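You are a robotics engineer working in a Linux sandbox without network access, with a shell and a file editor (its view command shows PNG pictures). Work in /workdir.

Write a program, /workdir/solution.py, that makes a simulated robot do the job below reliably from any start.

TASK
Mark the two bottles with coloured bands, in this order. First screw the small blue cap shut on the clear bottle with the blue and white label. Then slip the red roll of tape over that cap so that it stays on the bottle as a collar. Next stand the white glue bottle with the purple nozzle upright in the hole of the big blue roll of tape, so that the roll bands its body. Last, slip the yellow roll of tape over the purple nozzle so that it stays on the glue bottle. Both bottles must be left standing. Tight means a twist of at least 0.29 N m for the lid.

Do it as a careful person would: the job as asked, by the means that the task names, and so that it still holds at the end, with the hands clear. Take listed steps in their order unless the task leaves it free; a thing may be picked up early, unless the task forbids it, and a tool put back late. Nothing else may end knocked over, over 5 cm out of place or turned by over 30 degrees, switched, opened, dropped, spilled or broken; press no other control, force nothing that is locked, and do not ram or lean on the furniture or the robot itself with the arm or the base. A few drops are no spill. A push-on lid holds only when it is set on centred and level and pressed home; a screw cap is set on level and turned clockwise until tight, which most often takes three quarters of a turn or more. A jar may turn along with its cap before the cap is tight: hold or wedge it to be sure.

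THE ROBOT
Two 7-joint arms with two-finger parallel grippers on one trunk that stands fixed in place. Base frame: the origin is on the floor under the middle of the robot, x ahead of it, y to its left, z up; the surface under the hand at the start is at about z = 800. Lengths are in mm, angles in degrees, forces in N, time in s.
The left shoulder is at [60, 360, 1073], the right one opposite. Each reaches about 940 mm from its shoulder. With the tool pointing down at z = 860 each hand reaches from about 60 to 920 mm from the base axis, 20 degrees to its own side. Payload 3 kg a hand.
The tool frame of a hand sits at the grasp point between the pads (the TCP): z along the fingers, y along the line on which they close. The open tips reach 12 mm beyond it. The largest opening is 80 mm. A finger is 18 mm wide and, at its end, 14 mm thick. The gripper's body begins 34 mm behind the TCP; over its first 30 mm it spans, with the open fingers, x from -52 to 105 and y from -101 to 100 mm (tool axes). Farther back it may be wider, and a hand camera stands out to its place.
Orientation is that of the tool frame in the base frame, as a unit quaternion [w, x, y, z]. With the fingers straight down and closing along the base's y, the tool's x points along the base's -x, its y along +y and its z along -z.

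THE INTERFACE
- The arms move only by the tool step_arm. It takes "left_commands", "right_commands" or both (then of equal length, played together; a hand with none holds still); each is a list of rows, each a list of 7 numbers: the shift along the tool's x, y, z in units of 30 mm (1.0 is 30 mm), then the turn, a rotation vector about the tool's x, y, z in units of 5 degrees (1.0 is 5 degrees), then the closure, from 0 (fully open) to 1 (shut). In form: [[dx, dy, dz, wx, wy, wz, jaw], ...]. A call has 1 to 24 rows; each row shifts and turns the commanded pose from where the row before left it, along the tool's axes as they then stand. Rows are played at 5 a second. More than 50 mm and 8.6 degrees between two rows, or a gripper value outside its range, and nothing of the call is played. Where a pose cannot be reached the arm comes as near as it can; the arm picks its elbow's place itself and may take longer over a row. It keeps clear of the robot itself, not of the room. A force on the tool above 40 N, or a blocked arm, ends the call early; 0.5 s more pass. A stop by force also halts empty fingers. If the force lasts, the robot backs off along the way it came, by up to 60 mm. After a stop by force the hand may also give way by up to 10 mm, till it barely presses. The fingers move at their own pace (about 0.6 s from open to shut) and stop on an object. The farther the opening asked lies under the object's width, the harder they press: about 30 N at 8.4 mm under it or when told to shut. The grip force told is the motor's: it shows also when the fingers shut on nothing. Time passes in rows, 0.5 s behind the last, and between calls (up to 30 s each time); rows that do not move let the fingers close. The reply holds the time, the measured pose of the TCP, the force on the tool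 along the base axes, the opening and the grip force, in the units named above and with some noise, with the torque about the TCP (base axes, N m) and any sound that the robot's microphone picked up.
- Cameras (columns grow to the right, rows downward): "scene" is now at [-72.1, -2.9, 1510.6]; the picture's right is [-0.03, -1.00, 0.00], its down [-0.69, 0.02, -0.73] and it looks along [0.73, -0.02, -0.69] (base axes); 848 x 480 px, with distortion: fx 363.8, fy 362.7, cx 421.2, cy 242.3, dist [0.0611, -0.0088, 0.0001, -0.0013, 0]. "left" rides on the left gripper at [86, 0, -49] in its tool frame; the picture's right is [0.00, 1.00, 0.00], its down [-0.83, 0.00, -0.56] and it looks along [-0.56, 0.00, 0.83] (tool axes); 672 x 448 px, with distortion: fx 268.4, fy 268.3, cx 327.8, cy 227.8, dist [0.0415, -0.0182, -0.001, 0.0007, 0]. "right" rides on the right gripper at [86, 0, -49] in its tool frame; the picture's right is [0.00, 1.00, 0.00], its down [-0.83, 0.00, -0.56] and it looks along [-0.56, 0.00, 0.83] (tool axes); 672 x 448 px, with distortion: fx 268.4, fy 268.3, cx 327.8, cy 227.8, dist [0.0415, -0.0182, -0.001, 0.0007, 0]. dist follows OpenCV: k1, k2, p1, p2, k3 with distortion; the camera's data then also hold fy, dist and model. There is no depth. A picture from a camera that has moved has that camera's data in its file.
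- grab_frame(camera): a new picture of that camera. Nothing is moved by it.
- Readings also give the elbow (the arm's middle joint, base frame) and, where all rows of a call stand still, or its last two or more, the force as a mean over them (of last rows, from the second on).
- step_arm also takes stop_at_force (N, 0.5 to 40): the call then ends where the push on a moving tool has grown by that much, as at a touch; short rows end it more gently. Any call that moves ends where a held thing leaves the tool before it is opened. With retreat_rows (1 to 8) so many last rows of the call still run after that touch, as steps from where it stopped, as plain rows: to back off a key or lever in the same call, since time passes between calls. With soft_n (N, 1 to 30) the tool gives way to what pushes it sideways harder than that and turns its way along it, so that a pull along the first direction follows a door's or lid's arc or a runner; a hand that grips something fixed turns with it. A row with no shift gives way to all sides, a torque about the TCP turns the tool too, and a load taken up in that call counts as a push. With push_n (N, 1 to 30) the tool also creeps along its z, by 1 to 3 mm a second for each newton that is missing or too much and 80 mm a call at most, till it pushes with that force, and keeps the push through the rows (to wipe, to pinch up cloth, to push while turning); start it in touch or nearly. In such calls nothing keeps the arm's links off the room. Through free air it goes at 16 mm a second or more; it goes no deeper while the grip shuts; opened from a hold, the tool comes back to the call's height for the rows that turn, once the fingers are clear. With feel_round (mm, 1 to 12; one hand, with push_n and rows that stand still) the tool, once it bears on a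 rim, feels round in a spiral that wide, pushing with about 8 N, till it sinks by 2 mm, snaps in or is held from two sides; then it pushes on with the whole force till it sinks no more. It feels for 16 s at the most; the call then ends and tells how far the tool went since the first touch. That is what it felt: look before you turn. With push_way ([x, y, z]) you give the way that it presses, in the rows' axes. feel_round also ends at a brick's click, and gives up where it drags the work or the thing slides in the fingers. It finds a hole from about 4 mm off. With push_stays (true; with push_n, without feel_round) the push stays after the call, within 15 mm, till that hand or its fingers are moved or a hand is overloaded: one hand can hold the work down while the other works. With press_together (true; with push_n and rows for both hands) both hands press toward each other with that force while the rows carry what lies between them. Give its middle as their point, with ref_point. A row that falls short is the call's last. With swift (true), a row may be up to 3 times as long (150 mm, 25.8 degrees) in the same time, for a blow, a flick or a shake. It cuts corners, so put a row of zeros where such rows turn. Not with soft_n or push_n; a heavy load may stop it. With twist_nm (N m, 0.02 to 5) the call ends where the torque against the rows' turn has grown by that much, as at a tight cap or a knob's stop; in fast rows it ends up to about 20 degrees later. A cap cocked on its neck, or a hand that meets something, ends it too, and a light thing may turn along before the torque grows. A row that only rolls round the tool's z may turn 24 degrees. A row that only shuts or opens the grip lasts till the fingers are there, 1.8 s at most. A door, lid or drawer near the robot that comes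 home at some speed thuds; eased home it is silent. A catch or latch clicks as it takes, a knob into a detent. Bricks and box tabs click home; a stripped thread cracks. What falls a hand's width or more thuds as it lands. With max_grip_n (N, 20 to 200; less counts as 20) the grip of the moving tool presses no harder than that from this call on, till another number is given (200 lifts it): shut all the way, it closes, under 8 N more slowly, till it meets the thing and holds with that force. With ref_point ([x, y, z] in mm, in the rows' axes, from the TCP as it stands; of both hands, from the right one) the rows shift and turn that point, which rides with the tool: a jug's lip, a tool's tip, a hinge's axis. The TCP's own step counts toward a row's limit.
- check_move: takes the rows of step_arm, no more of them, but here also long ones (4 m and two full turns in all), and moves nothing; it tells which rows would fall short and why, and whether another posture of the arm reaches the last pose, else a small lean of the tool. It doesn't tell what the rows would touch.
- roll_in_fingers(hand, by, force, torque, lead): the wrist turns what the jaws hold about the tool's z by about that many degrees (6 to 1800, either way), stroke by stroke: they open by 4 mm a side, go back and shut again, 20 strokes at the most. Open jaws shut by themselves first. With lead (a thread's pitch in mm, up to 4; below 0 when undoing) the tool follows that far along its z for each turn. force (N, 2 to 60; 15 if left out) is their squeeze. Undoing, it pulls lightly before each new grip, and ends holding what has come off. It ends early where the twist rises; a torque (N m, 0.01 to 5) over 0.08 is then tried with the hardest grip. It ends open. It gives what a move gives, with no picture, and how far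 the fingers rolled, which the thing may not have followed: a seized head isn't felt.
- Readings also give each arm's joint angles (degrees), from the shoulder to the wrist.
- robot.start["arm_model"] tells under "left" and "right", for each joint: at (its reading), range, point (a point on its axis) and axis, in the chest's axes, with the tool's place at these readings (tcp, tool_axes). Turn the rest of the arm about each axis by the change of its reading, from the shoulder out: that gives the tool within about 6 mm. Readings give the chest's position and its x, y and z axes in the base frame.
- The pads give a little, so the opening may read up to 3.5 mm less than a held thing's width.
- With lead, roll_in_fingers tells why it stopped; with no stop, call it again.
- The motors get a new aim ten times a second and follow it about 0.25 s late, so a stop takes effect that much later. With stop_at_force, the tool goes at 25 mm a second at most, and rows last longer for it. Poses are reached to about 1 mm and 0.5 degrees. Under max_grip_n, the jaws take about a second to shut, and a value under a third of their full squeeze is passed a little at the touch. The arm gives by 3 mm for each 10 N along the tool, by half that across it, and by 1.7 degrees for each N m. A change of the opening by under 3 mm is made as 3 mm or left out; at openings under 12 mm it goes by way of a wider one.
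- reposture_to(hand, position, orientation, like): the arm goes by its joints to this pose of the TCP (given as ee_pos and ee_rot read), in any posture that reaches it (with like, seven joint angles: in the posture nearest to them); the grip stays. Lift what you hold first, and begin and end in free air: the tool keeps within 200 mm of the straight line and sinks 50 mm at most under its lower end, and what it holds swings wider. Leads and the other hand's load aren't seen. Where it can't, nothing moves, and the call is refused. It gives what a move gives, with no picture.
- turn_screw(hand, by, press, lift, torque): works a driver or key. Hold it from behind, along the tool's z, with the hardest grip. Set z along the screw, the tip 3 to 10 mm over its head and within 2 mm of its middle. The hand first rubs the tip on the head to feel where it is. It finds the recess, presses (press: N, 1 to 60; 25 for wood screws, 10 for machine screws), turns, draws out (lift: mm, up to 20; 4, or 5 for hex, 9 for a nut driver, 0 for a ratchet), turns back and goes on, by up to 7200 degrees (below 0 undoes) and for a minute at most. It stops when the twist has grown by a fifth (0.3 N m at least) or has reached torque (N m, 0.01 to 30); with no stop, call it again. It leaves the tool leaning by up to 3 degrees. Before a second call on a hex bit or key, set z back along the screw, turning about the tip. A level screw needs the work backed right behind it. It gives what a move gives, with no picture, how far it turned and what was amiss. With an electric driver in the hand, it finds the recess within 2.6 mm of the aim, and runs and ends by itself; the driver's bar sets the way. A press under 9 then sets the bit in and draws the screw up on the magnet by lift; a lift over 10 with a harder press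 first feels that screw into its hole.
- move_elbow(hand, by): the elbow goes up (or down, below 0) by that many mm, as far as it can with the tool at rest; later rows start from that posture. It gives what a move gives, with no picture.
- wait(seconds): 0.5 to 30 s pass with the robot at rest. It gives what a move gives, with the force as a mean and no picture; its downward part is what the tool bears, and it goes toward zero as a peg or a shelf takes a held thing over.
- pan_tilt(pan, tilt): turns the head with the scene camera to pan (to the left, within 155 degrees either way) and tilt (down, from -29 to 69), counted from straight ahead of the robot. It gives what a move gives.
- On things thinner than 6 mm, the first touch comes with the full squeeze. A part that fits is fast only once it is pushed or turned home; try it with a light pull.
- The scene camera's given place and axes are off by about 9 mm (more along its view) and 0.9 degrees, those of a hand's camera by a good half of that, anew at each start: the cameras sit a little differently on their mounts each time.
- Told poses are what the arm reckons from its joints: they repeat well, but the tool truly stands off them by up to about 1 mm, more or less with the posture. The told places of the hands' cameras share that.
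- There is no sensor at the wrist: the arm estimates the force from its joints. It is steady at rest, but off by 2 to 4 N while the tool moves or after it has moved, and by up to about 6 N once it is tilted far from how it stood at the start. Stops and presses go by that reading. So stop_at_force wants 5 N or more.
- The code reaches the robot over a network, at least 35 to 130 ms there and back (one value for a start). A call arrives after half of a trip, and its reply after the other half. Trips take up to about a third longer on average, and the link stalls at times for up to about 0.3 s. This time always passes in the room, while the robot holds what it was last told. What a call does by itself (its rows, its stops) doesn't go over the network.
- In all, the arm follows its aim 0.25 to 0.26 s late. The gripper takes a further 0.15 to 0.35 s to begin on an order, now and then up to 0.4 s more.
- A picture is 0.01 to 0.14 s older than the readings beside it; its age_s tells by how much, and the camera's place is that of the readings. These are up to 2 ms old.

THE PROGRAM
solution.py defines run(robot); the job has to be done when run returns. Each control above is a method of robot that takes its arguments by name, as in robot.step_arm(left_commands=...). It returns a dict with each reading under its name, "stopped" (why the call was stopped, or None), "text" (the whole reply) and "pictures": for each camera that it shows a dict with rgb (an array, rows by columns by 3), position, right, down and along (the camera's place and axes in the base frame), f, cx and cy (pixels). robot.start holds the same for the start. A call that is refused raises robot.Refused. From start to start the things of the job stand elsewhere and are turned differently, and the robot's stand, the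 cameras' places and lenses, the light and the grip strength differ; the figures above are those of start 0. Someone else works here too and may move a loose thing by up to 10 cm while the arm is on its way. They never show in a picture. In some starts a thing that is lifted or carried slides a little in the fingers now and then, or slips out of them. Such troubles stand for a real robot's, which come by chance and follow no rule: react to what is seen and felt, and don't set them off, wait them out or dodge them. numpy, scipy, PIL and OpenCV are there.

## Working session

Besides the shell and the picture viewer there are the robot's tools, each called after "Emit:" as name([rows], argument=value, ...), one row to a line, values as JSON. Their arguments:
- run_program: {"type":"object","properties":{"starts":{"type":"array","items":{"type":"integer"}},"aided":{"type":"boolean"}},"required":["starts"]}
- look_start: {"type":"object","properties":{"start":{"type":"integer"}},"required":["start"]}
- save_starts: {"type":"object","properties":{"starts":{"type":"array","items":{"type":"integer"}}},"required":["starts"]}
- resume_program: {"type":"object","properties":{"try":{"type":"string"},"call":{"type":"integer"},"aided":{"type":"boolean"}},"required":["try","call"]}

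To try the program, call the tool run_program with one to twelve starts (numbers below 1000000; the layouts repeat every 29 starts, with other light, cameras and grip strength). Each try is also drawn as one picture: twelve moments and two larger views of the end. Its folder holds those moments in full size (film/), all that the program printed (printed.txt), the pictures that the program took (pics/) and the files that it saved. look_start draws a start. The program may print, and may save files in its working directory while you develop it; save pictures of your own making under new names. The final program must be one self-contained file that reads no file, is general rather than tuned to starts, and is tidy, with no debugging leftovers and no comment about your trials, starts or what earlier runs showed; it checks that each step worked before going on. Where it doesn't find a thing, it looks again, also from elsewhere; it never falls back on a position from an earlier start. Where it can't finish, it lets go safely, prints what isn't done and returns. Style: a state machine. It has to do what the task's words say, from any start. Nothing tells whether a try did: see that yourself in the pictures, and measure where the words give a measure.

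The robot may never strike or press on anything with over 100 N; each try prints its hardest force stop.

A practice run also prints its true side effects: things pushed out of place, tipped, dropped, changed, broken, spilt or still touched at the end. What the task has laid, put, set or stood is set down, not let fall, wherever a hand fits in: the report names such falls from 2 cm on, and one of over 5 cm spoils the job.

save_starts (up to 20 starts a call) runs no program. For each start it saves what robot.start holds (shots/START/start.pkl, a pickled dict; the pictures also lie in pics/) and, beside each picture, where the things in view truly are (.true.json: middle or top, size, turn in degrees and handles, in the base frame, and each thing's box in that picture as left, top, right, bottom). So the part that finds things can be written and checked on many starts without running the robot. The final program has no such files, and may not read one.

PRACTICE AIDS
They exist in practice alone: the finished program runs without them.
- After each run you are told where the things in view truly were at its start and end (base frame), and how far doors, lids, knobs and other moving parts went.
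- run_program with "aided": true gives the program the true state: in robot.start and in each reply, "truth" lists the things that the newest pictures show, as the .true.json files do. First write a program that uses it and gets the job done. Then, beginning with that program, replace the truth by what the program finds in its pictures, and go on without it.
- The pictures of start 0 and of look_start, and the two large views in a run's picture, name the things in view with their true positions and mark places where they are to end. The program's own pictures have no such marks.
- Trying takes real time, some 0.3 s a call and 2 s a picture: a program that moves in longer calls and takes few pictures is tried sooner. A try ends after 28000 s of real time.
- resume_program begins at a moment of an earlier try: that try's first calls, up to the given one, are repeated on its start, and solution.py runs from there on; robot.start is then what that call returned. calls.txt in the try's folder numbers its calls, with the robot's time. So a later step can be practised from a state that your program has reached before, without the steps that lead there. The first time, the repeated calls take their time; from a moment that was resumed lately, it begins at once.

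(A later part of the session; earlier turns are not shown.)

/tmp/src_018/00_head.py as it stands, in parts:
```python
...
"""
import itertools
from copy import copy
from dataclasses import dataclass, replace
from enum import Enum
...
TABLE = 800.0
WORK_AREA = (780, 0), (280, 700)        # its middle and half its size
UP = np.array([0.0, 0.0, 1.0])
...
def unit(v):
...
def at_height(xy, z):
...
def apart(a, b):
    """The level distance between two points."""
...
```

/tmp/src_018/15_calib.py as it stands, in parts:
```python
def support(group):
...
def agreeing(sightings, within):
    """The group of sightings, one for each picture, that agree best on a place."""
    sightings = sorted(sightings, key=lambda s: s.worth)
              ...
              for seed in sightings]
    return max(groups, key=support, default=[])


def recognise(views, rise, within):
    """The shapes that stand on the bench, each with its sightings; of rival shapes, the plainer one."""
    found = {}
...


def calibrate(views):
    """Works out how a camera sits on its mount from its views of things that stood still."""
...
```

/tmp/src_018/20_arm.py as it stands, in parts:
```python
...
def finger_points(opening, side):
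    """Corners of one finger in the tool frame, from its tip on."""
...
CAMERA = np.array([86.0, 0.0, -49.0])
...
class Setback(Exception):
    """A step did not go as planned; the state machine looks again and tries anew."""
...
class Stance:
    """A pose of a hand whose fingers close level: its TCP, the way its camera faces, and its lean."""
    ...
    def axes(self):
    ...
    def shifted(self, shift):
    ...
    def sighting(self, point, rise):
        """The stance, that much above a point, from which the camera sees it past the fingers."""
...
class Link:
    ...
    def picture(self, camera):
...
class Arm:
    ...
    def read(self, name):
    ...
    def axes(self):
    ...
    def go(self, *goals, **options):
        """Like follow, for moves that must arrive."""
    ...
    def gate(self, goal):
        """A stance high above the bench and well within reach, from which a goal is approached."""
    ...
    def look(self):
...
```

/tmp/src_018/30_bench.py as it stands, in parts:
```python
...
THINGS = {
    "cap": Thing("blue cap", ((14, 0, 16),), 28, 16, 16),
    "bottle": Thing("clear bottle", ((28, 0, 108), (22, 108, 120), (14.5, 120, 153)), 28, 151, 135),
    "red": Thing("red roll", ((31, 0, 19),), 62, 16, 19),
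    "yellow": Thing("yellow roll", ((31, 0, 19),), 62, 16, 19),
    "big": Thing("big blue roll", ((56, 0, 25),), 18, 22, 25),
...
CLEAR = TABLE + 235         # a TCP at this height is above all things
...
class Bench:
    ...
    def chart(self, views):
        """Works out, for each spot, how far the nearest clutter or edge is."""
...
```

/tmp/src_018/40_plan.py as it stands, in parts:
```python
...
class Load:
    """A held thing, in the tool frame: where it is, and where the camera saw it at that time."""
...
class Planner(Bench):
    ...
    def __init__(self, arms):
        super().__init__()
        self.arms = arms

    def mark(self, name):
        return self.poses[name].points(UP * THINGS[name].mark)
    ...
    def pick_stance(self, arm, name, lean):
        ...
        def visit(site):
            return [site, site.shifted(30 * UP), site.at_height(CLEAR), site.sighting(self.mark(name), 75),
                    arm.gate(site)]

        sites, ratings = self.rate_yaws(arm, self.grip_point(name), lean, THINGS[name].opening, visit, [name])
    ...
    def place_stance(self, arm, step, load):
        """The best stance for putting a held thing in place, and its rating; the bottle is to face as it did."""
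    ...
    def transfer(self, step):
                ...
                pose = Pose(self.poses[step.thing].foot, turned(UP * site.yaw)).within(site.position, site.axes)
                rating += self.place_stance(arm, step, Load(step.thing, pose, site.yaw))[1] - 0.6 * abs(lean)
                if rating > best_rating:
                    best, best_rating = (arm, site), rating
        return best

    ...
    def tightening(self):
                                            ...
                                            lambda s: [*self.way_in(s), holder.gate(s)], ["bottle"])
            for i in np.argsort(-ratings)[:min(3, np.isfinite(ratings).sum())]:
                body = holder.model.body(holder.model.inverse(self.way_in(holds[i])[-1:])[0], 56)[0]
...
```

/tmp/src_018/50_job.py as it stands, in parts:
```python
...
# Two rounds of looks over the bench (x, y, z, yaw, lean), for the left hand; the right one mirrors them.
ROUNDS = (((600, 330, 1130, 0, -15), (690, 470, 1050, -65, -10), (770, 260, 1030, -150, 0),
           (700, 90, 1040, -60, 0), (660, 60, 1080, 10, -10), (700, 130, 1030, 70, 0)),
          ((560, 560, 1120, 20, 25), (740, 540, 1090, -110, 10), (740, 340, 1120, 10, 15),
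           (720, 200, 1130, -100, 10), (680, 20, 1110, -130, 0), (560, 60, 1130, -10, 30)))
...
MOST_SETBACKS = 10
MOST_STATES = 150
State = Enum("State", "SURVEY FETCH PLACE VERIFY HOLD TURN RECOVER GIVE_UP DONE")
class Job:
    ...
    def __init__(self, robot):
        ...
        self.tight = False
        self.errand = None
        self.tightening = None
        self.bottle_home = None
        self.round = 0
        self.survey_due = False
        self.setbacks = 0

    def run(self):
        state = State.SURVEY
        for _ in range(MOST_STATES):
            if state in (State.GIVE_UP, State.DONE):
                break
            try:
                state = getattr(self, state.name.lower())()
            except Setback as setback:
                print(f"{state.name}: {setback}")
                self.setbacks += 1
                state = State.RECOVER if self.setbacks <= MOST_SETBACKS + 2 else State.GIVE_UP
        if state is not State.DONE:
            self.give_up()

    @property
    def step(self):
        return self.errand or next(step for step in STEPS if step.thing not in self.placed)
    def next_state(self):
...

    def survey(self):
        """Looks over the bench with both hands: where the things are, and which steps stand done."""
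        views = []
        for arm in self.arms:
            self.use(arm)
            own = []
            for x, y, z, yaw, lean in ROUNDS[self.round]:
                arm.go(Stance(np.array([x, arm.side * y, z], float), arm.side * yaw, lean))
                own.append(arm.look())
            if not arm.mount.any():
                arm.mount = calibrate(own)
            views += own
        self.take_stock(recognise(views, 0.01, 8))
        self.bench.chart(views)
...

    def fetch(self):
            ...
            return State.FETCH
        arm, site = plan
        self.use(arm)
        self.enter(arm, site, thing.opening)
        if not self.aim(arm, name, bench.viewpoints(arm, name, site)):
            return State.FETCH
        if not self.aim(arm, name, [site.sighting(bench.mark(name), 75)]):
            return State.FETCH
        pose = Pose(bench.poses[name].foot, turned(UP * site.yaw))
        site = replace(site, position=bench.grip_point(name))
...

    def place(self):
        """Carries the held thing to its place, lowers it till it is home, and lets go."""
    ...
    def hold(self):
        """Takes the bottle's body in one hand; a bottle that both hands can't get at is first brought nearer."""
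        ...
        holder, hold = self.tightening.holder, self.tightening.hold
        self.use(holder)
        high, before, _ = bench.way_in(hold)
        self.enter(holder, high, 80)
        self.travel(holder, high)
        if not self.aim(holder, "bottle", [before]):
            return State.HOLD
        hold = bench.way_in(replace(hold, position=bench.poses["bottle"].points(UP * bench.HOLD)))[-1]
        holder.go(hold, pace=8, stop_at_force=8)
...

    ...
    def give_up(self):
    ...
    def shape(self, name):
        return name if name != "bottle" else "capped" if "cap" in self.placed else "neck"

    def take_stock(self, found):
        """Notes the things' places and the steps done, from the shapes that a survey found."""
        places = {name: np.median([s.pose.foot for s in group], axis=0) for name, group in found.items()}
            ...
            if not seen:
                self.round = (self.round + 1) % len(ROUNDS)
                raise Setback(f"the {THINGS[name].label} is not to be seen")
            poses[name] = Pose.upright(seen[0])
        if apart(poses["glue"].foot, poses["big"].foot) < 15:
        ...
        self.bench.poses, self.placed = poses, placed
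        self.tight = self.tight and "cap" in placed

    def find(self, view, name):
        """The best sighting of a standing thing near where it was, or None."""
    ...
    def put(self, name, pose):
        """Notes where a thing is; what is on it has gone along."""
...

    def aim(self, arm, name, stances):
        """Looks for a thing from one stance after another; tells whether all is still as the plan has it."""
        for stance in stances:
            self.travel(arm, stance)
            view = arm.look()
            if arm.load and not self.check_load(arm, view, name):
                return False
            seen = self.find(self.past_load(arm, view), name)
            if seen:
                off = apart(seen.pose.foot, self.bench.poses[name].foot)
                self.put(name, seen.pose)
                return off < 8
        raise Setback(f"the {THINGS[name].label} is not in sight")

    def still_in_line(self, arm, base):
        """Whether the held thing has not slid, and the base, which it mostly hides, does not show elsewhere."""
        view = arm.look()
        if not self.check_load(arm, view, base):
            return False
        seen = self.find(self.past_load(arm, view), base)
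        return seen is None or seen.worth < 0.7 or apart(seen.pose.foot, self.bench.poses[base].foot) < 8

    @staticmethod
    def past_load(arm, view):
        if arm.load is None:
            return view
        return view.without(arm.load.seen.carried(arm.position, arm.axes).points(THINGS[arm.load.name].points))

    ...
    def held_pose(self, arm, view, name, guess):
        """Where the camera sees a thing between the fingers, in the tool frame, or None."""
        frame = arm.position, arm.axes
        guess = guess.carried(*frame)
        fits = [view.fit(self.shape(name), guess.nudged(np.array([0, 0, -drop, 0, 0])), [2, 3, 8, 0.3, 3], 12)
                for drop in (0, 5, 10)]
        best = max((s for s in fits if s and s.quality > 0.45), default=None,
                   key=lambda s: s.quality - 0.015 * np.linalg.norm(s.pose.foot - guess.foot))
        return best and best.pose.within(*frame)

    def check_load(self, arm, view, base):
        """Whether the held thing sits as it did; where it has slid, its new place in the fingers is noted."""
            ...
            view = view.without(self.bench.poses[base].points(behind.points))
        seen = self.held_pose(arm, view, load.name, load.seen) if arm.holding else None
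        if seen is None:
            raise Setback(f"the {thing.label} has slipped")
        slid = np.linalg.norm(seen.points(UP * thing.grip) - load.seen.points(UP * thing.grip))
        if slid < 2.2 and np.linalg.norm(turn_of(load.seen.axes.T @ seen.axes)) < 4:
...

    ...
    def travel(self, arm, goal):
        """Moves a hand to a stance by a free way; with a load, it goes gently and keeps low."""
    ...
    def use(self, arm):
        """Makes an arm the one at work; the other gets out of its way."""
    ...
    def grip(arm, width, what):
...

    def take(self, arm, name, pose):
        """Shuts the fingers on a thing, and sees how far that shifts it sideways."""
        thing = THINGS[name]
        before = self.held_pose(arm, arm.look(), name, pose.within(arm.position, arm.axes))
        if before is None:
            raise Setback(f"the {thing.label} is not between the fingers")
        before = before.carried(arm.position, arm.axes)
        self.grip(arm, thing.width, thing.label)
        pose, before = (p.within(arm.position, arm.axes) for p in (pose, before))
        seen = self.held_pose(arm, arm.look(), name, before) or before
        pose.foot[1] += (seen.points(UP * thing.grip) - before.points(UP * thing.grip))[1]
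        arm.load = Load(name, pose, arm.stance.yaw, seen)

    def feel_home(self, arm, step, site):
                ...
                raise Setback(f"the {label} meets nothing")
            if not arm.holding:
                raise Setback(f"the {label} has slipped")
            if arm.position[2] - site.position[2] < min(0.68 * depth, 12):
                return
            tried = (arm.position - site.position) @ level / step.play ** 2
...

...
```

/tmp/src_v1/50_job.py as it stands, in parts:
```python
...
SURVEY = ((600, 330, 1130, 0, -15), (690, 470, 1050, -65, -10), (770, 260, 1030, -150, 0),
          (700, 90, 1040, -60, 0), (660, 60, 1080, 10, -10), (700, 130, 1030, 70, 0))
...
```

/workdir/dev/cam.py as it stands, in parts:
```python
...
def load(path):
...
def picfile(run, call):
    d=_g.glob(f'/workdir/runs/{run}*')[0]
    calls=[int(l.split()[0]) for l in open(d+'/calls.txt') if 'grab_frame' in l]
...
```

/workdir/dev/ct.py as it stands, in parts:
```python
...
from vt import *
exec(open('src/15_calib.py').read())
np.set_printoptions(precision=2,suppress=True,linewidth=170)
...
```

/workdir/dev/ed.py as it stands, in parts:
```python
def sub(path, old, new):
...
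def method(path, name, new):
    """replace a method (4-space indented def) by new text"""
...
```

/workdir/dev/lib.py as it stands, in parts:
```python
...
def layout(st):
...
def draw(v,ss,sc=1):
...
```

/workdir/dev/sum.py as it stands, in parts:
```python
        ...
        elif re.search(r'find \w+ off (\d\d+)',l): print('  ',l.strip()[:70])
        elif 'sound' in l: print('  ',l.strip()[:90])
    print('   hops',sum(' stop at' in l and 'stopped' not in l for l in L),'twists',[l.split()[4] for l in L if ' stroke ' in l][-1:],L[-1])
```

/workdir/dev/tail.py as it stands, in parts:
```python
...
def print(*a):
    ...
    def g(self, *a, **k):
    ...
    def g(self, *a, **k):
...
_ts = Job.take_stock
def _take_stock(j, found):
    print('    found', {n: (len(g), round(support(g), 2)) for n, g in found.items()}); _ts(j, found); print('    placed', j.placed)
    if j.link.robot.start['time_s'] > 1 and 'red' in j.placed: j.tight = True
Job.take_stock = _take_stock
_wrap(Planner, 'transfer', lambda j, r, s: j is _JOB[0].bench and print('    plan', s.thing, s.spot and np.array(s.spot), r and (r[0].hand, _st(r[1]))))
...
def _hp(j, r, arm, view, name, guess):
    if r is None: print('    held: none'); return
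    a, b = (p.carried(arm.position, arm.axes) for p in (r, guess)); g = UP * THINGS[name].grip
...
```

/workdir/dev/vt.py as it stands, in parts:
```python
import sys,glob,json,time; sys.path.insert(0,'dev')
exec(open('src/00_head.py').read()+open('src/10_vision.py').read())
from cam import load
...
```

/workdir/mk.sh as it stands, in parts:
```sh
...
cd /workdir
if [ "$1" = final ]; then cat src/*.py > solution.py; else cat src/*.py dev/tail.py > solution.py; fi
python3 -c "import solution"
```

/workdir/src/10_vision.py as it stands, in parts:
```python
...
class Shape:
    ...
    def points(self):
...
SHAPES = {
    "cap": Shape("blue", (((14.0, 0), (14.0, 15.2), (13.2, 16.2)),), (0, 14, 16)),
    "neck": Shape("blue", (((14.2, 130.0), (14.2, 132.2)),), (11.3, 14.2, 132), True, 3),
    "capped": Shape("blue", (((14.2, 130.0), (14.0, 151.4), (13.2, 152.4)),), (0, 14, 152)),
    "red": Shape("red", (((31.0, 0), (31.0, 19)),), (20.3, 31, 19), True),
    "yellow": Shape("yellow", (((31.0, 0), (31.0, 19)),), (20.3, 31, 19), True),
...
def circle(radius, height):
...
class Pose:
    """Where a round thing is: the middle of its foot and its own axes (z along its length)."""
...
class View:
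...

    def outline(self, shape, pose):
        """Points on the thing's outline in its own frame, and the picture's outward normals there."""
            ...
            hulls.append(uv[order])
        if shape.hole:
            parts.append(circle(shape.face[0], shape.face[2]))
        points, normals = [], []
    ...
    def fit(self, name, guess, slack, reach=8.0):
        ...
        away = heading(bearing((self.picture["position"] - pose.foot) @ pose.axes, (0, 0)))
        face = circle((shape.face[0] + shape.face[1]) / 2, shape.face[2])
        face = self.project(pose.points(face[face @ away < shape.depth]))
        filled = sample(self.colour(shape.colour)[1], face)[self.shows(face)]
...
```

```bash
cd /workdir && grep -n -B6 -A12 "SLID" runs/018_start17/log.txt | cut -c1-170 | head -60; grep -h "held " runs/018*/log.txt | grep -v "w 5[0-9]\|w 7[89]\|w 80" | awk '{print $3}' | sort | uniq -c; grep -h -B1 "SLID" runs/01[78]*/log.txt | cut -c1-110
```

```text
8-    #34 find cap off 0.7 worth 0.90 err [-0.4 -0.3]
9-    #40 held cap seen-guess [ 0.8 -0.  -1.6] tilt 0.6 grip 0.0 w 54.0
10-    #42 held cap seen-guess [ 1.8  0.3 -3.7] tilt 1.3 grip 40.1 w 26.6
11-#42 t=82 PLACE
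12-      #43 HELD cap true-believed [ 0.2  0.1 -0. ] tilt 0 w 26.6
13-    #46 held cap seen-guess [-1.4 -0.6  3. ] tilt 0.2 grip 40.6 w 26.6
14:    #46 SLID, lean now -44.2
15-#46 t=96 PLACE
16-      #47 HELD cap true-believed [-1.6 -0.5 -2.8] tilt 1 w 26.6
17-    #48 held cap seen-guess [ 0.2 -0.1 -0.7] tilt 0.8 grip 39.9 w 26.6
18-    #48 find bottle off 154.0 worth 0.67 err [208.5 481.2]
19-#48 t=98 PLACE
20-PLACE: the place for the blue cap is out of reach
21-#48 t=98 RECOVER
22-#49 t=99 PLACE
23-      #50 HELD cap true-believed [ 1.1 -0.9 -3.1] tilt 1 w 26.6
24-      #51 HELD cap true-believed [ 0.6  1.3 -2.9] tilt 1 w 26.6
25-      #53 stop at [670.1, 249.8, 816.9] 
26-#55 t=119 VERIFY
      4 at
      7 bottle
     49 cap
     30 glue
      2 left
     26 red
      2 right
     20 yellow
    #222 held glue seen-guess [-0.9  0.8 -3. ] tilt 0.5 grip 29.5 w 29.2
    #222 SLID, lean now 45.0
--
    #224 held glue seen-guess [ 0.6 -0.   2.2] tilt 1.7 grip 30.4 w 29.2
    #224 SLID, lean now 46.3
--
    #325 held glue seen-guess [-0.9  0.9 -2.9] tilt 0.1 grip 29.6 w 29.2
    #325 SLID, lean now 45.1
--
    #327 held glue seen-guess [ 0.4 -0.2  2.4] tilt 1.7 grip 30.1 w 29.2
    #327 SLID, lean now 46.2
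--
    #44 held cap seen-guess [-1.9 -0.2  4.9] tilt 0.3 grip 37.5 w 26.6
    #44 SLID, lean now -44.2
--
    #46 held cap seen-guess [ 2.3  0.1 -6. ] tilt 0.7 grip 36.3 w 26.6
    #46 SLID, lean now -44.4
--
    #50 held cap seen-guess [-2.2  0.5  4.9] tilt 0.6 grip 37.3 w 26.6
    #50 SLID, lean now -43.6
--
    #52 held cap seen-guess [ 2.3 -0.5 -4.7] tilt 1.1 grip 37.0 w 26.6
    #52 SLID, lean now -44.0
--
    #177 held glue seen-guess [ 1.7  1.  -1.5] tilt 0.7 grip 25.8 w 29.0
    #177 SLID, lean now -14.3
--
    #203 held yellow seen-guess [ 0.1  0.4 -3.8] tilt 2.5 grip 25.4 w 59.4
    #203 SLID, lean now -2.7
--
    #46 held cap seen-guess [-1.4 -0.6  3. ] tilt 0.2 grip 40.6 w 26.6
    #46 SLID, lean now -44.2
--
    #46 held cap seen-guess [ 0.2 -0.4 -3.7] tilt 0.2 grip 40.0 w 26.4
    #46 SLID, lean now -30.1
--
    #44 held cap seen-guess [ 0.2 -0.2 -2.8] tilt 0.6 grip 26.2 w 26.6
    #44 SLID, lean now 15.1
--
    #46 held cap seen-guess [ 0.1 -0.3 -2.4] tilt 0.6 grip 37.1 w 26.6
    #46 SLID, lean now -45.2
```

```bash
cd /workdir && python3 - <<'EOF'
import glob,re,numpy as np
np.set_printoptions(precision=1,suppress=True,floatmode='fixed',sign=' ')
rows=[]
for f in sorted(glob.glob('runs/018*/log.txt')):
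    cur=None
    for l in open(f):
        m=re.search(r"plan (\w+) .*lean (-?\d+)",l)
        if m: cur=dict(n=m[1],lean=int(m[2]),r=[],run=f[5:16],t=[]); rows.append(cur)
        m=re.search(r"held \w+ seen-guess \[(.*?)\]",l)
        if m and cur: cur['r'].append(np.array(m[1].split(),float))
        m=re.search(r"HELD \w+ true-believed \[(.*?)\]",l)
        if m and cur: cur['t'].append(round(float(m[1].split()[2]),1))
for c in sorted(rows,key=lambda c:(c['n'],c['lean'])):
    r=c['r']
    if len(r)>=3: print(c['run'][4:],c['n'],c['lean'],'open',r[0][[0,2]],'shut',r[1][[0,2]],'air',*[x[[0,2]] for x in r[2:4]],c['t'][:3])
EOF
```

```text
start17 cap -45 open [ 0.8 -1.6] shut [ 1.8 -3.7] air [-1.4  3.0] [ 0.2 -0.7] [-0.0, -2.8, -3.1]
start8/ cap -45 open [ 0.8 -0.8] shut [-0.0  0.2] air [-0.5 -0.6] [ 0.1 -2.4] [-1.0, 1.0, 1.2]
start13 cap -30 open [ 0.6 -1.5] shut [ 0.1  0.2] air [ 0.0 -0.2] [ 0.2 -0.9] [-0.2]
start18 cap -30 open [ 0.2 -1.6] shut [ 0.0 -0.0] air [-0.0 -1.1] [ 0.2 -3.7] [-1.2, -2.6, 1.1]
start17 cap -15 open [ 1.5 -0.6] shut [ 0.0 -0.1] air [ 0.5 -0.7] [ 0.6 -0.3] [-0.3]
start0/ cap 0 open [ 1.5  0.1] shut [ 0.5 -0.4] air [ 1.0 -0.6] [ 0.6 -0.0] [-0.1]
start10 cap 0 open [ 1.0  0.6] shut [ 0.7 -0.2] air [ 0.2 -0.8] [ 0.6 -0.6] [-0.5]
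start12 cap 0 open [ 2.5 -0.6] shut [ 0.5 -0.3] air [ 0.4  0.3] [ 0.0 -1.6] [0.1]
start16 cap 0 open [ 3.3 -2.1] shut [ 0.2  0.4] air [ 1.2 -0.3] [ 0.4 -0.2] [0.3]
start11 cap 15 open [ 1.5  0.2] shut [-0.3  0.3] air [ 0.6  0.0] [ 0.4 -0.2] [0.1]
start6/ cap 15 open [ 2.2 -0.5] shut [-0.2  0.1] air [ 0.2 -2.8] [-0.2  0.0] [-2.7, 0.7]
start12 glue -15 open [-1.2  1.5] shut [ 0.8 -1.2] air [ 0.5  0.4] [ 1.7 -1.5] [0.4, 1.0]
start10 glue 0 open [-2.5  1.6] shut [ 0.2 -0.1] air [-0.6  0.1] [-0.7  0.4] [-0.1]
start16 glue 0 open [-2.1  0.1] shut [ 0.0  0.1] air [-0.3  0.2] [ 0.5 -0.1] [0.4]
start11 glue 15 open [-2.6  0.7] shut [ 0.3 -0.2] air [ 0.7 -0.5] [ 0.1 -0.7] [-0.2]
start17 glue 15 open [-2.3  0.3] shut [-0.2  0.4] air [ 0.2  0.0] [ 0.3 -0.2] [-0.1]
start6/ glue 15 open [-2.5  0.2] shut [ 0.3 -0.2] air [-0.3  0.2] [ 0.4 -0.4] [0.3]
start0/ glue 45 open [-1.1 -0.5] shut [-0.3 -0.2] air [-0.0 -0.2] [ 0.1 -0.4] [-0.3]
start13 glue 45 open [-1.9 -1.9] shut [-0.7 -0.1] air [ 0.0 -0.3] [ 0.2 -0.3] [-0.2]
start8/ glue 45 open [-2.0 -2.6] shut [-0.8 -0.3] air [-0.7 -0.3] [-0.6 -0.4] [0.1]
start17 red -15 open [-0.1  0.7] shut [-0.6  0.1] air [ 0.7  0.1] [ 0.6 -0.1] [-0.1]
start0/ red 0 open [ 0.1  0.9] shut [-0.2  0.2] air [ 0.1 -0.3] [ 0.2 -0.3] [-0.2]
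start10 red 0 open [ 0.0  1.0] shut [-0.2  0.1] air [ 0.1 -0.2] [-0.1  0.2] [-0.5]
start11 red 0 open [-0.1  1.3] shut [-0.0  0.0] air [-0.4 -0.3] [-0.4 -0.2] [0.0]
start12 red 0 open [ 0.0  0.9] shut [ 0.1 -0.0] air [-0.2 -0.1] [-0.2  0.0] [-0.2]
start16 red 0 open [-0.0  0.5] shut [-0.0 -0.0] air [ 0.2  0.4] [ 0.0  0.4] [-0.1]
start6/ red 0 open [-0.0  0.1] shut [-0.2  0.1] air [ 0.2 -0.0] [ 0.3  0.1] [0.1]
start8/ red 0 open [-0.0  0.5] shut [-0.1  0.0] air [-0.3 -0.3] [-0.1 -0.2] [0.1]
start13 red 30 open [-0.6  0.8] shut [-0.1 -0.1] air [ 0.2  0.4] [-0.2  0.1] [-0.2]
start0/ yellow -45 open [ 1.2  1.7] shut [ 0.0 -0.1] air [ 0.2 -0.3] [ 0.5  0.1] [-0.1]
start8/ yellow -45 open [-0.1  0.1] shut [-0.1  0.0] air [ 0.2 -0.0] [ 0.2  0.1] [-0.5]
start13 yellow -30 open [ 0.6  1.1] shut [ 0.3 -0.1] air [ 0.1 -0.1] [-0.1 -0.1] [-0.3]
start17 yellow -15 open [ 0.4 -0.2] shut [-0.0 -0.0] air [ 0.8  0.4] [ 0.9  0.2] [-0.3]
start10 yellow 0 open [ 0.2  0.8] shut [-0.1  0.1] air [ 0.5  0.4] [ 0.2  0.1] [-0.1]
start12 yellow 0 open [ 0.2  0.8] shut [-0.0 -0.0] air [ 0.1 -3.8] [-0.2 -0.0] [-3.6, 0.2]
start16 yellow 0 open [-0.1  0.0] shut [-0.0  0.1] air [ 0.1 -0.1] [ 0.0 -0.5] [-0.3]
start11 yellow 15 open [ 0.4  0.6] shut [-0.2  0.1] air [-0.1 -0.2] [-0.1  0.1] [0.1]
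start6/ yellow 15 open [-0.2  0.2] shut [ 0.0 -0.0] air [ 0.6 -0.4] [ 0.3 -0.4] [0.1]
```

```bash
cd /workdir && python3 - <<'EOF'
import sys; sys.path.insert(0,'dev')
from ed import *
sub('src/00_head.py','import itertools\n','import itertools\nfrom collections import Counter\n')
p='src/10_vision.py'
sub(p,'''        if shape.hole:
            parts.append''','''        if shape.hole and self.looks_down_on(shape, pose):
            parts.append''')
sub(p,'''    def outline(self, shape, pose):''','''    def looks_down_on(self, shape, pose):
        """Whether the thing's face is seen steeply enough to show its colour."""
        return unit(self.picture["position"] - pose.points(UP * shape.face[2])) @ pose.axes[:, 2] > 0.35

    def outline(self, shape, pose):''')
sub(p,'''        face = circle((shape.face[0] + shape.face[1]) / 2, shape.face[2])
''','''        face = circle(np.mean(shape.face[:2]), shape.face[2] if self.looks_down_on(shape, pose) else pivot)
''')
p='src/15_calib.py'
sub(p,'''    """The shapes that stand on the bench, each with its sightings; of rival shapes, the plainer one."""''',
 '''    """The shapes that two or more pictures show at one place, with their sightings; of rivals, the plainer one."""''')
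sub(p,'''    return max(groups, key=support, default=[])''','''    return max((group for group in groups if len(group) > 1), key=support, default=[])''')
sub(p,'''    """The group of sightings, one for each picture, that agree best on a place."""''','''    """The group of sightings, each from another picture, that agree best on a place."""''')
p='src/40_plan.py'
sub(p,'''        self.arms = arms
''','''        self.arms = arms
        self.failures = Counter()       # how often each kind of grasp has led to a setback
''')
sub(p,'''            return [site, site.shifted(30 * UP), site.at_height(CLEAR), site.sighting(self.mark(name), 75),
                    arm.gate(site)]
''','''            look = site.sighting(self.mark(name), 75)
            halfway = replace(site, position=(look.position + site.position) / 2 + 15 * UP)
            return [site, site.shifted(30 * UP), site.at_height(CLEAR), halfway, look, arm.gate(site)]
''')
sub(p,'''                rating += self.place_stance(arm, step, Load(step.thing, pose, site.yaw))[1] - 0.6 * abs(lean)
''','''                rating += self.place_stance(arm, step, Load(step.thing, pose, site.yaw))[1]
                rating -= 0.6 * abs(lean) + 8 * self.failures[step.thing, arm.hand, lean] ** 2
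''')
sub(p,'''            for i in np.argsort(-ratings)''','''            ratings -= [8 * self.failures["hold", holder.hand, hold.yaw] ** 2 for hold in holds]
            for i in np.argsort(-ratings)''')
p='src/50_job.py'
s=open(p).read(); a=s.index('ROUNDS = ('); b=s.index('TIGHT = ')
open(p,'w').write(s[:a]+'''ROUNDS = (((600, 330, 1130, 0, -15), (730, 340, 1130, 0, 5), (690, 470, 1050, -65, -10), (770, 260, 1040, -150, 0),
           (700, 90, 1040, -60, 0), (720, 110, 1130, -15, 0), (700, 130, 1040, 70, 0)),
          ((560, 560, 1120, 20, 25), (740, 540, 1090, -110, 10), (800, 380, 1160, -150, -15), (740, 340, 1120, 25, 10),
           (720, 200, 1130, -100, 10), (680, 20, 1110, -130, 0), (620, 60, 1120, 10, 0)))
'''+s[b:])
sub(p,'''        self.round = 0
''','''        self.grasp = None
''')
method(p,'run','''    def run(self):
        history = [State.SURVEY]
        while history[-1] not in (State.GIVE_UP, State.DONE) and len(history) < MOST_STATES:
            state = history[-1]
            try:
                if history[-7:] == [state] * 7:
                    raise Setback("no headway is made")
                history.append(getattr(self, state.name.lower())())
            except Setback as setback:
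                print(f"{state.name}: {setback}")
                self.bench.failures[self.grasp] += 1
                self.setbacks += 1
                history.append(State.RECOVER if self.setbacks <= MOST_SETBACKS + 2 else State.GIVE_UP)
        if history[-1] is not State.DONE:
            self.give_up()
''')
sub(p,'''        self.errand = None
        if self.setbacks > MOST''','''        self.errand = self.grasp = None
        if self.setbacks > MOST''')
method(p,'survey','''    def survey(self):
        """Looks over the bench, twice where a thing is missing: where the things are, and which steps stand done."""
        views = []
        for looks in ROUNDS:
            for arm in self.arms:
                views += self.look_round(arm, looks)
            missing = self.take_stock(recognise(views, 0.01, 8))
            if not missing:
                self.bench.chart(views)
                self.survey_due = False
                return self.next_state()
        raise Setback(f"the {THINGS[missing].label} is not to be seen")
''')
sub(p,'''    def take_stock(self, found):
        """Notes the things' places and the steps done, from the shapes that a survey found."""''','''    def look_round(self, arm, looks):
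        """Pictures from a round of stances; the first round also tells how the camera sits on its mount."""
        self.use(arm)
        views = []
        for x, y, z, yaw, lean in looks:
            arm.go(Stance(np.array([x, arm.side * y, z], float), arm.side * yaw, lean))
            views.append(arm.look())
        if not arm.mount.any():
            arm.mount = calibrate(views)
        return views

    def take_stock(self, found):
        """Notes the things' places and the steps done from the shapes found, or else gives a thing that is missing."""''')
sub(p,'''                self.round = (self.round + 1) % len(ROUNDS)
                raise Setback(f"the {THINGS[name].label} is not to be seen")
''','''                return name
''')
sub(p,'''        self.tight = self.tight and "cap" in placed
''','''        self.tight = self.tight and "cap" in placed
        return None
''')
sub(p,'''        arm, site = plan
''','''        arm, site = plan
        self.grasp = name, arm.hand, site.lean
''')
sub(p,'''        if not self.aim(arm, name, [site.sighting(bench.mark(name), 75)]):
            return State.FETCH
''','''        if not self.glance(arm, name, site.sighting(bench.mark(name), 75)):
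            return State.FETCH
''')
sub(p,'''        self.use(holder)
''','''        self.grasp = "hold", holder.hand, hold.yaw
        self.use(holder)
''')
sub(p,'''        if not self.aim(holder, "bottle", [before]):
            return State.HOLD
''','''        if not self.glance(holder, "bottle", before):
            raise Setback("the clear bottle is not before the fingers")
''')
method(p,'aim','''    def aim(self, arm, name, stances):
        """Looks for a thing from one stance after another; tells whether all is still as the plan has it.

        That the thing has gone elsewhere is believed only when two looks agree on it.
        """
        places = [self.bench.poses[name].foot]
        for stance in stances:
            self.travel(arm, stance)
            view = arm.look()
            if arm.load and not self.check_load(arm, view, name):
                return False
            seen = self.find(self.past_load(arm, view), name)
            if seen and any(apart(seen.pose.foot, place) < 15 for place in places):
                self.put(name, seen.pose)
                return apart(seen.pose.foot, places[0]) < 8
            places += [seen.pose.foot] if seen else []
        raise Setback(f"the {THINGS[name].label} is not in sight")

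    def glance(self, arm, name, stance):
        """Takes a close look at a thing to better its place; tells whether it is still there."""
        self.travel(arm, stance)
        seen = self.find(arm.look(), name)
        if seen is None or apart(seen.pose.foot, self.bench.poses[name].foot) > 8:
            return False
        self.put(name, seen.pose)
        return True
''')
sub(p,'''        seen = self.held_pose(arm, view, load.name, load.seen) if arm.holding else None
        if seen is None:
            raise Setback(f"the {thing.label} has slipped")
''','''        if not arm.holding:
            raise Setback(f"the {thing.label} has slipped")
        seen = self.held_pose(arm, view, load.name, load.seen)
''')
sub(p,'''        """Where the camera sees a thing between the fingers, in the tool frame, or None."""
        frame = arm.position, arm.axes
        guess = guess.carried(*frame)
        fits = [view.fit(self.shape(name), guess.nudged(np.array([0, 0, -drop, 0, 0])), [2, 3, 8, 0.3, 3], 12)
                for drop in (0, 5, 10)]
        best = max((s for s in fits if s and s.quality > 0.45), default=None,
                   key=lambda s: s.quality - 0.015 * np.linalg.norm(s.pose.foot - guess.foot))
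        return best and best.pose.within(*frame)
''','''        """Where the camera sees a thing between the fingers, in the tool frame; the guess where it can't tell."""
        frame = arm.position, arm.axes
        pose = guess.carried(*frame)
        fits = [view.fit(self.shape(name), pose.nudged(np.array([0, 0, -drop, 0, 0])), [2, 3, 8, 0.3, 3], 12)
                for drop in (0, 5, 10)]
        best = max((s for s in fits if s and s.quality > 0.45), default=None,
                   key=lambda s: s.quality - 0.015 * np.linalg.norm(s.pose.foot - pose.foot))
        return best.pose.within(*frame) if best else guess
''')
method(p,'take','''    def take(self, arm, name, pose):
        """Shuts the fingers on a thing, and sees how far that shifts it sideways."""
        thing = THINGS[name]
        before = self.held_pose(arm, arm.look(), name, pose.within(arm.position, arm.axes))
        before = before.carried(arm.position, arm.axes)
        self.grip(arm, thing.width, thing.label)
        pose, before = (p.within(arm.position, arm.axes) for p in (pose, before))
        seen = self.held_pose(arm, arm.look(), name, before)
        shift = seen.points(UP * thing.grip) - before.points(UP * thing.grip)
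        pose.foot[1] += shift[1]
        before.foot[1] += shift[1]
        arm.load = Load(name, pose, arm.stance.yaw, seen if np.hypot(shift[0], shift[2]) < 2 else before)
''')
sub(p,'min(0.68 * depth, 12)','min(0.55 * depth, 12)')
p='dev/tail.py'
sub(p,'''_ts(j, found); print('    placed', j.placed)
    if j.link.robot.start['time_s'] > 1 and 'red' in j.placed: j.tight = True
''','''r = _ts(j, found); print('    placed', j.placed, 'missing', r)
    if j.link.robot.start['time_s'] > 1 and 'red' in j.placed: j.tight = True
    return r
''')
sub(p,'''    if r is None: print('    held: none'); return''','''    if r is guess: print(f'    #{_N[0]} held: none'); return''')
sub('dev/sum.py','''        elif 'sound' in l:''','''        elif 'held: none' in l or 'find' in l and 'none' in l and not re.search('find (bottle|big|glue) none',l) or 'missing' in l and 'None' not in l: print('  ',l.strip())
        elif 'sound' in l:''')
EOF
./mk.sh && cat > dev/t11.py <<'EOF'
# later surveys of recorded runs: rivals; and held views
import os; os.environ['OMP_NUM_THREADS']='1'; os.environ['OPENBLAS_NUM_THREADS']='1'
exec(open('dev/lib.py').read())
import re
from cam import picfile
cv2.setNumThreads(1)
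tc=np.array([[0,1,0],[-0.83,0,-0.56],[-0.56,0,0.83]]); tc/=np.linalg.norm(tc,axis=1)[:,None]
def mk(f,mount,op=80):
    p=load(f); v=View(p,mount); cam=np.array([p['right'],p['down'],p['along']]); axes=cam.T@tc; pos=p['position']-axes@CAMERA
    for side in (-1,1):
        c=finger_points(op,side)@axes.T+pos; v=v.without(c[:8]).without(c[4:])
    return v
def surveys(run):
    L=open(f'runs/{run}/log.txt').read(); calls=[int(l.split()[0]) for l in open(f'runs/{run}/calls.txt') if 'grab_frame' in l]
    return [[picfile(run+'',c) for c in [c for c in calls if c>int(m)][:12]] for m in re.findall(r'#(\d+) t=\d+ SURVEY',L)]
def one(a):
    run,ks=a; S=surveys(run); v=[mk(f,np.zeros(6)) for f in S[0]]; m=[calibrate(v[:6]),calibrate(v[6:])]; out=''
    for k in ks:
        views=[mk(f,m[i//6]) for i,f in enumerate(S[k])]
        G={n:agreeing([s for v in views for s in v.search(n,*WORK_AREA,rise=.01)],8) for n in SHAPES}
        out+=f'{run} {k} '+' '.join(f'{n}:{len(g)}/{support(g):.1f}' for n,g in G.items())+'\n'
    return out
if __name__=='__main__':
    import multiprocessing as mp
    with mp.Pool(2) as P:
        for o in P.map(one,[('018_start18',[1,-1]),('018_start13',[1,2,-1]),('017_start1',[1,2,-1]),('018_start17',[-1]),('018_start10',[-1]),('018_start11',[-1]),('018_start16',[-1]),('018_start12',[-1])]): print(o,end='')
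EOF
sed -i "s|d=_g.glob(f'/workdir/runs/{run}\*')\[0\]|d=sorted(_g.glob(f'/workdir/runs/{run}*'),key=len)[0]|" dev/cam.py; time python3 dev/t11.py
```

```text
018_start18 1 cap:2/0.2 neck:3/0.5 capped:8/2.4 red:7/6.8 yellow:6/5.7 collared:0/0.0 banded:0/0.0 big:10/7.7 glue:2/0.6
018_start18 -1 cap:3/0.5 neck:3/0.5 capped:8/2.5 red:7/6.9 yellow:6/5.6 collared:0/0.0 banded:0/0.0 big:10/7.8 glue:2/0.7
018_start13 1 cap:3/0.6 neck:0/0.0 capped:5/3.1 red:10/9.0 yellow:5/4.7 collared:0/0.0 banded:0/0.0 big:9/5.7 glue:6/4.6
018_start13 2 cap:3/0.5 neck:0/0.0 capped:5/2.9 red:10/9.1 yellow:5/4.8 collared:0/0.0 banded:0/0.0 big:8/5.3 glue:6/4.4
018_start13 -1 cap:3/0.4 neck:0/0.0 capped:3/0.4 red:0/0.0 yellow:0/0.0 collared:6/1.6 banded:4/0.7 big:5/0.9 glue:3/0.7
017_start1 1 cap:2/0.4 neck:0/0.0 capped:4/0.6 red:0/0.0 yellow:3/2.1 collared:6/3.4 banded:0/0.0 big:11/7.9 glue:4/3.3
017_start1 2 cap:2/0.5 neck:0/0.0 capped:4/0.6 red:0/0.0 yellow:3/2.1 collared:6/3.5 banded:0/0.0 big:11/7.9 glue:4/3.2
017_start1 -1 cap:2/0.4 neck:0/0.0 capped:4/0.6 red:0/0.0 yellow:0/0.0 collared:7/3.6 banded:8/2.8 big:6/0.7 glue:8/2.9
018_start17 -1 cap:0/0.0 neck:0/0.0 capped:6/0.7 red:0/0.0 yellow:0/0.0 collared:9/1.9 banded:8/2.9 big:3/0.3 glue:7/2.3
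018_start10 -1 cap:2/0.5 neck:0/0.0 capped:5/1.1 red:0/0.0 yellow:0/0.0 collared:9/4.2 banded:6/4.5 big:6/0.8 glue:6/2.1
018_start11 -1 cap:2/0.4 neck:0/0.0 capped:9/1.6 red:0/0.0 yellow:0/0.0 collared:9/3.1 banded:7/2.4 big:8/1.4 glue:3/0.6
018_start16 -1 cap:2/0.8 neck:0/0.0 capped:5/0.9 red:0/0.0 yellow:0/0.0 collared:7/4.9 banded:7/3.6 big:3/0.2 glue:6/1.8
018_start12 -1 cap:2/0.5 neck:0/0.0 capped:5/1.5 red:0/0.0 yellow:0/0.0 collared:6/4.0 banded:8/3.5 big:3/0.3 glue:8/2.3
real	1m16.208s
user	2m21.777s
sys	0m4.748s
```

```bash
cd /workdir && cat > dev/t12.py <<'EOF'
__name__='x'
exec(open('dev/t11.py').read())
tiles=[]
for run in sys.argv[1:]:
    S=surveys(run); v=[mk(f,np.zeros(6)) for f in S[0]]; m=[calibrate(v[:6]),calibrate(v[6:])]
    views=[mk(f,m[i//6]) for i,f in enumerate(S[-1])]; F=recognise(views,.01,8); g=F['glue'][-1].pose; b=layout(int(run.split('start')[1]))['big']; row=[]
    print(run,{n:(len(x),round(support(x),1)) for n,x in F.items()})
    for i,v in enumerate(views):
        c=v.project(np.array([[*b,TABLE+30]]))[0]
        if not v.shows(c[None],0)[0]: continue
        w=v.without(g.points(THINGS['glue'].points)); s=w.fit('big',Pose.upright(b),[20,20,.01,.01,.01])
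        print(i,s and (s.pose.foot[:2]-b,round(s.quality,2),round(s.in_view,2)),[round(x.worth,2) for x in w.search('big',*WORK_AREA,rise=.01)])
        im=draw(w,[s] if s else [],2); im[cv2.resize(w.hidden,None,fx=2,fy=2)>0]//=2
        row.append(cv2.warpAffine(im,np.array([[1,0,150-2*c[0]],[0,1,150-2*c[1]]]),(300,300)))
    row+=[np.zeros_like(row[0])]*8; tiles.append(np.hstack(row[:6]))
cv2.imwrite('v/a.png',np.vstack(tiles))
EOF
python3 dev/t12.py 018_start16 018_start17
```

```text
018_start16 {'cap': (2, 0.8), 'capped': (5, 0.9), 'collared': (7, 4.9), 'banded': (7, 3.6), 'glue': (6, 1.8), 'big': (9, 2.2)}
0 (array([ 1.9, -1.1]), 0.49, 0.46) []
2 (array([-0.6, -3.3]), 0.98, 0.3) [0.57]
3 (array([ 0.9, -1.3]), 0.68, 0.51) [0.53]
4 (array([ 1.1, -0.8]), 0.99, 0.52) [0.81]
6 (array([0.6, 1.1]), 0.94, 0.5) [0.76]
8 (array([-1. , -0.6]), 0.99, 0.51) [0.8]
9 (array([-0.3, -1.3]), 0.8, 0.46) [0.58]
10 (array([ 0.2, -1.8]), 0.99, 0.5) [0.79]
11 (array([-0.5, -1.7]), 0.83, 0.59) [0.73]
018_start17 {'capped': (6, 0.7), 'collared': (9, 1.9), 'banded': (8, 2.9), 'glue': (7, 2.3), 'big': (9, 3.8)}
0 (array([-0. , -1.5]), 1.0, 0.48) [0.79]
1 (array([-1.4, -2.8]), 1.0, 0.38) [0.68]
2 (array([-1.4, -0.9]), 1.0, 0.53) [0.82]
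3 (array([-0.2, -0.3]), 1.0, 0.61) [0.91]
4 (array([ 0. , -0.2]), 1.0, 0.51) [0.81]
5 (array([0.4, 0.1]), 0.97, 0.55) [0.83]
6 (array([0.5, 0.3]), 0.95, 0.51) [0.77]
8 (array([0.9, 0.5]), 0.71, 0.53) []
9 (array([0.2, 0.3]), 1.0, 0.5) [0.8]
10 (array([0.4, 0.1]), 0.99, 0.5) [0.79]
```

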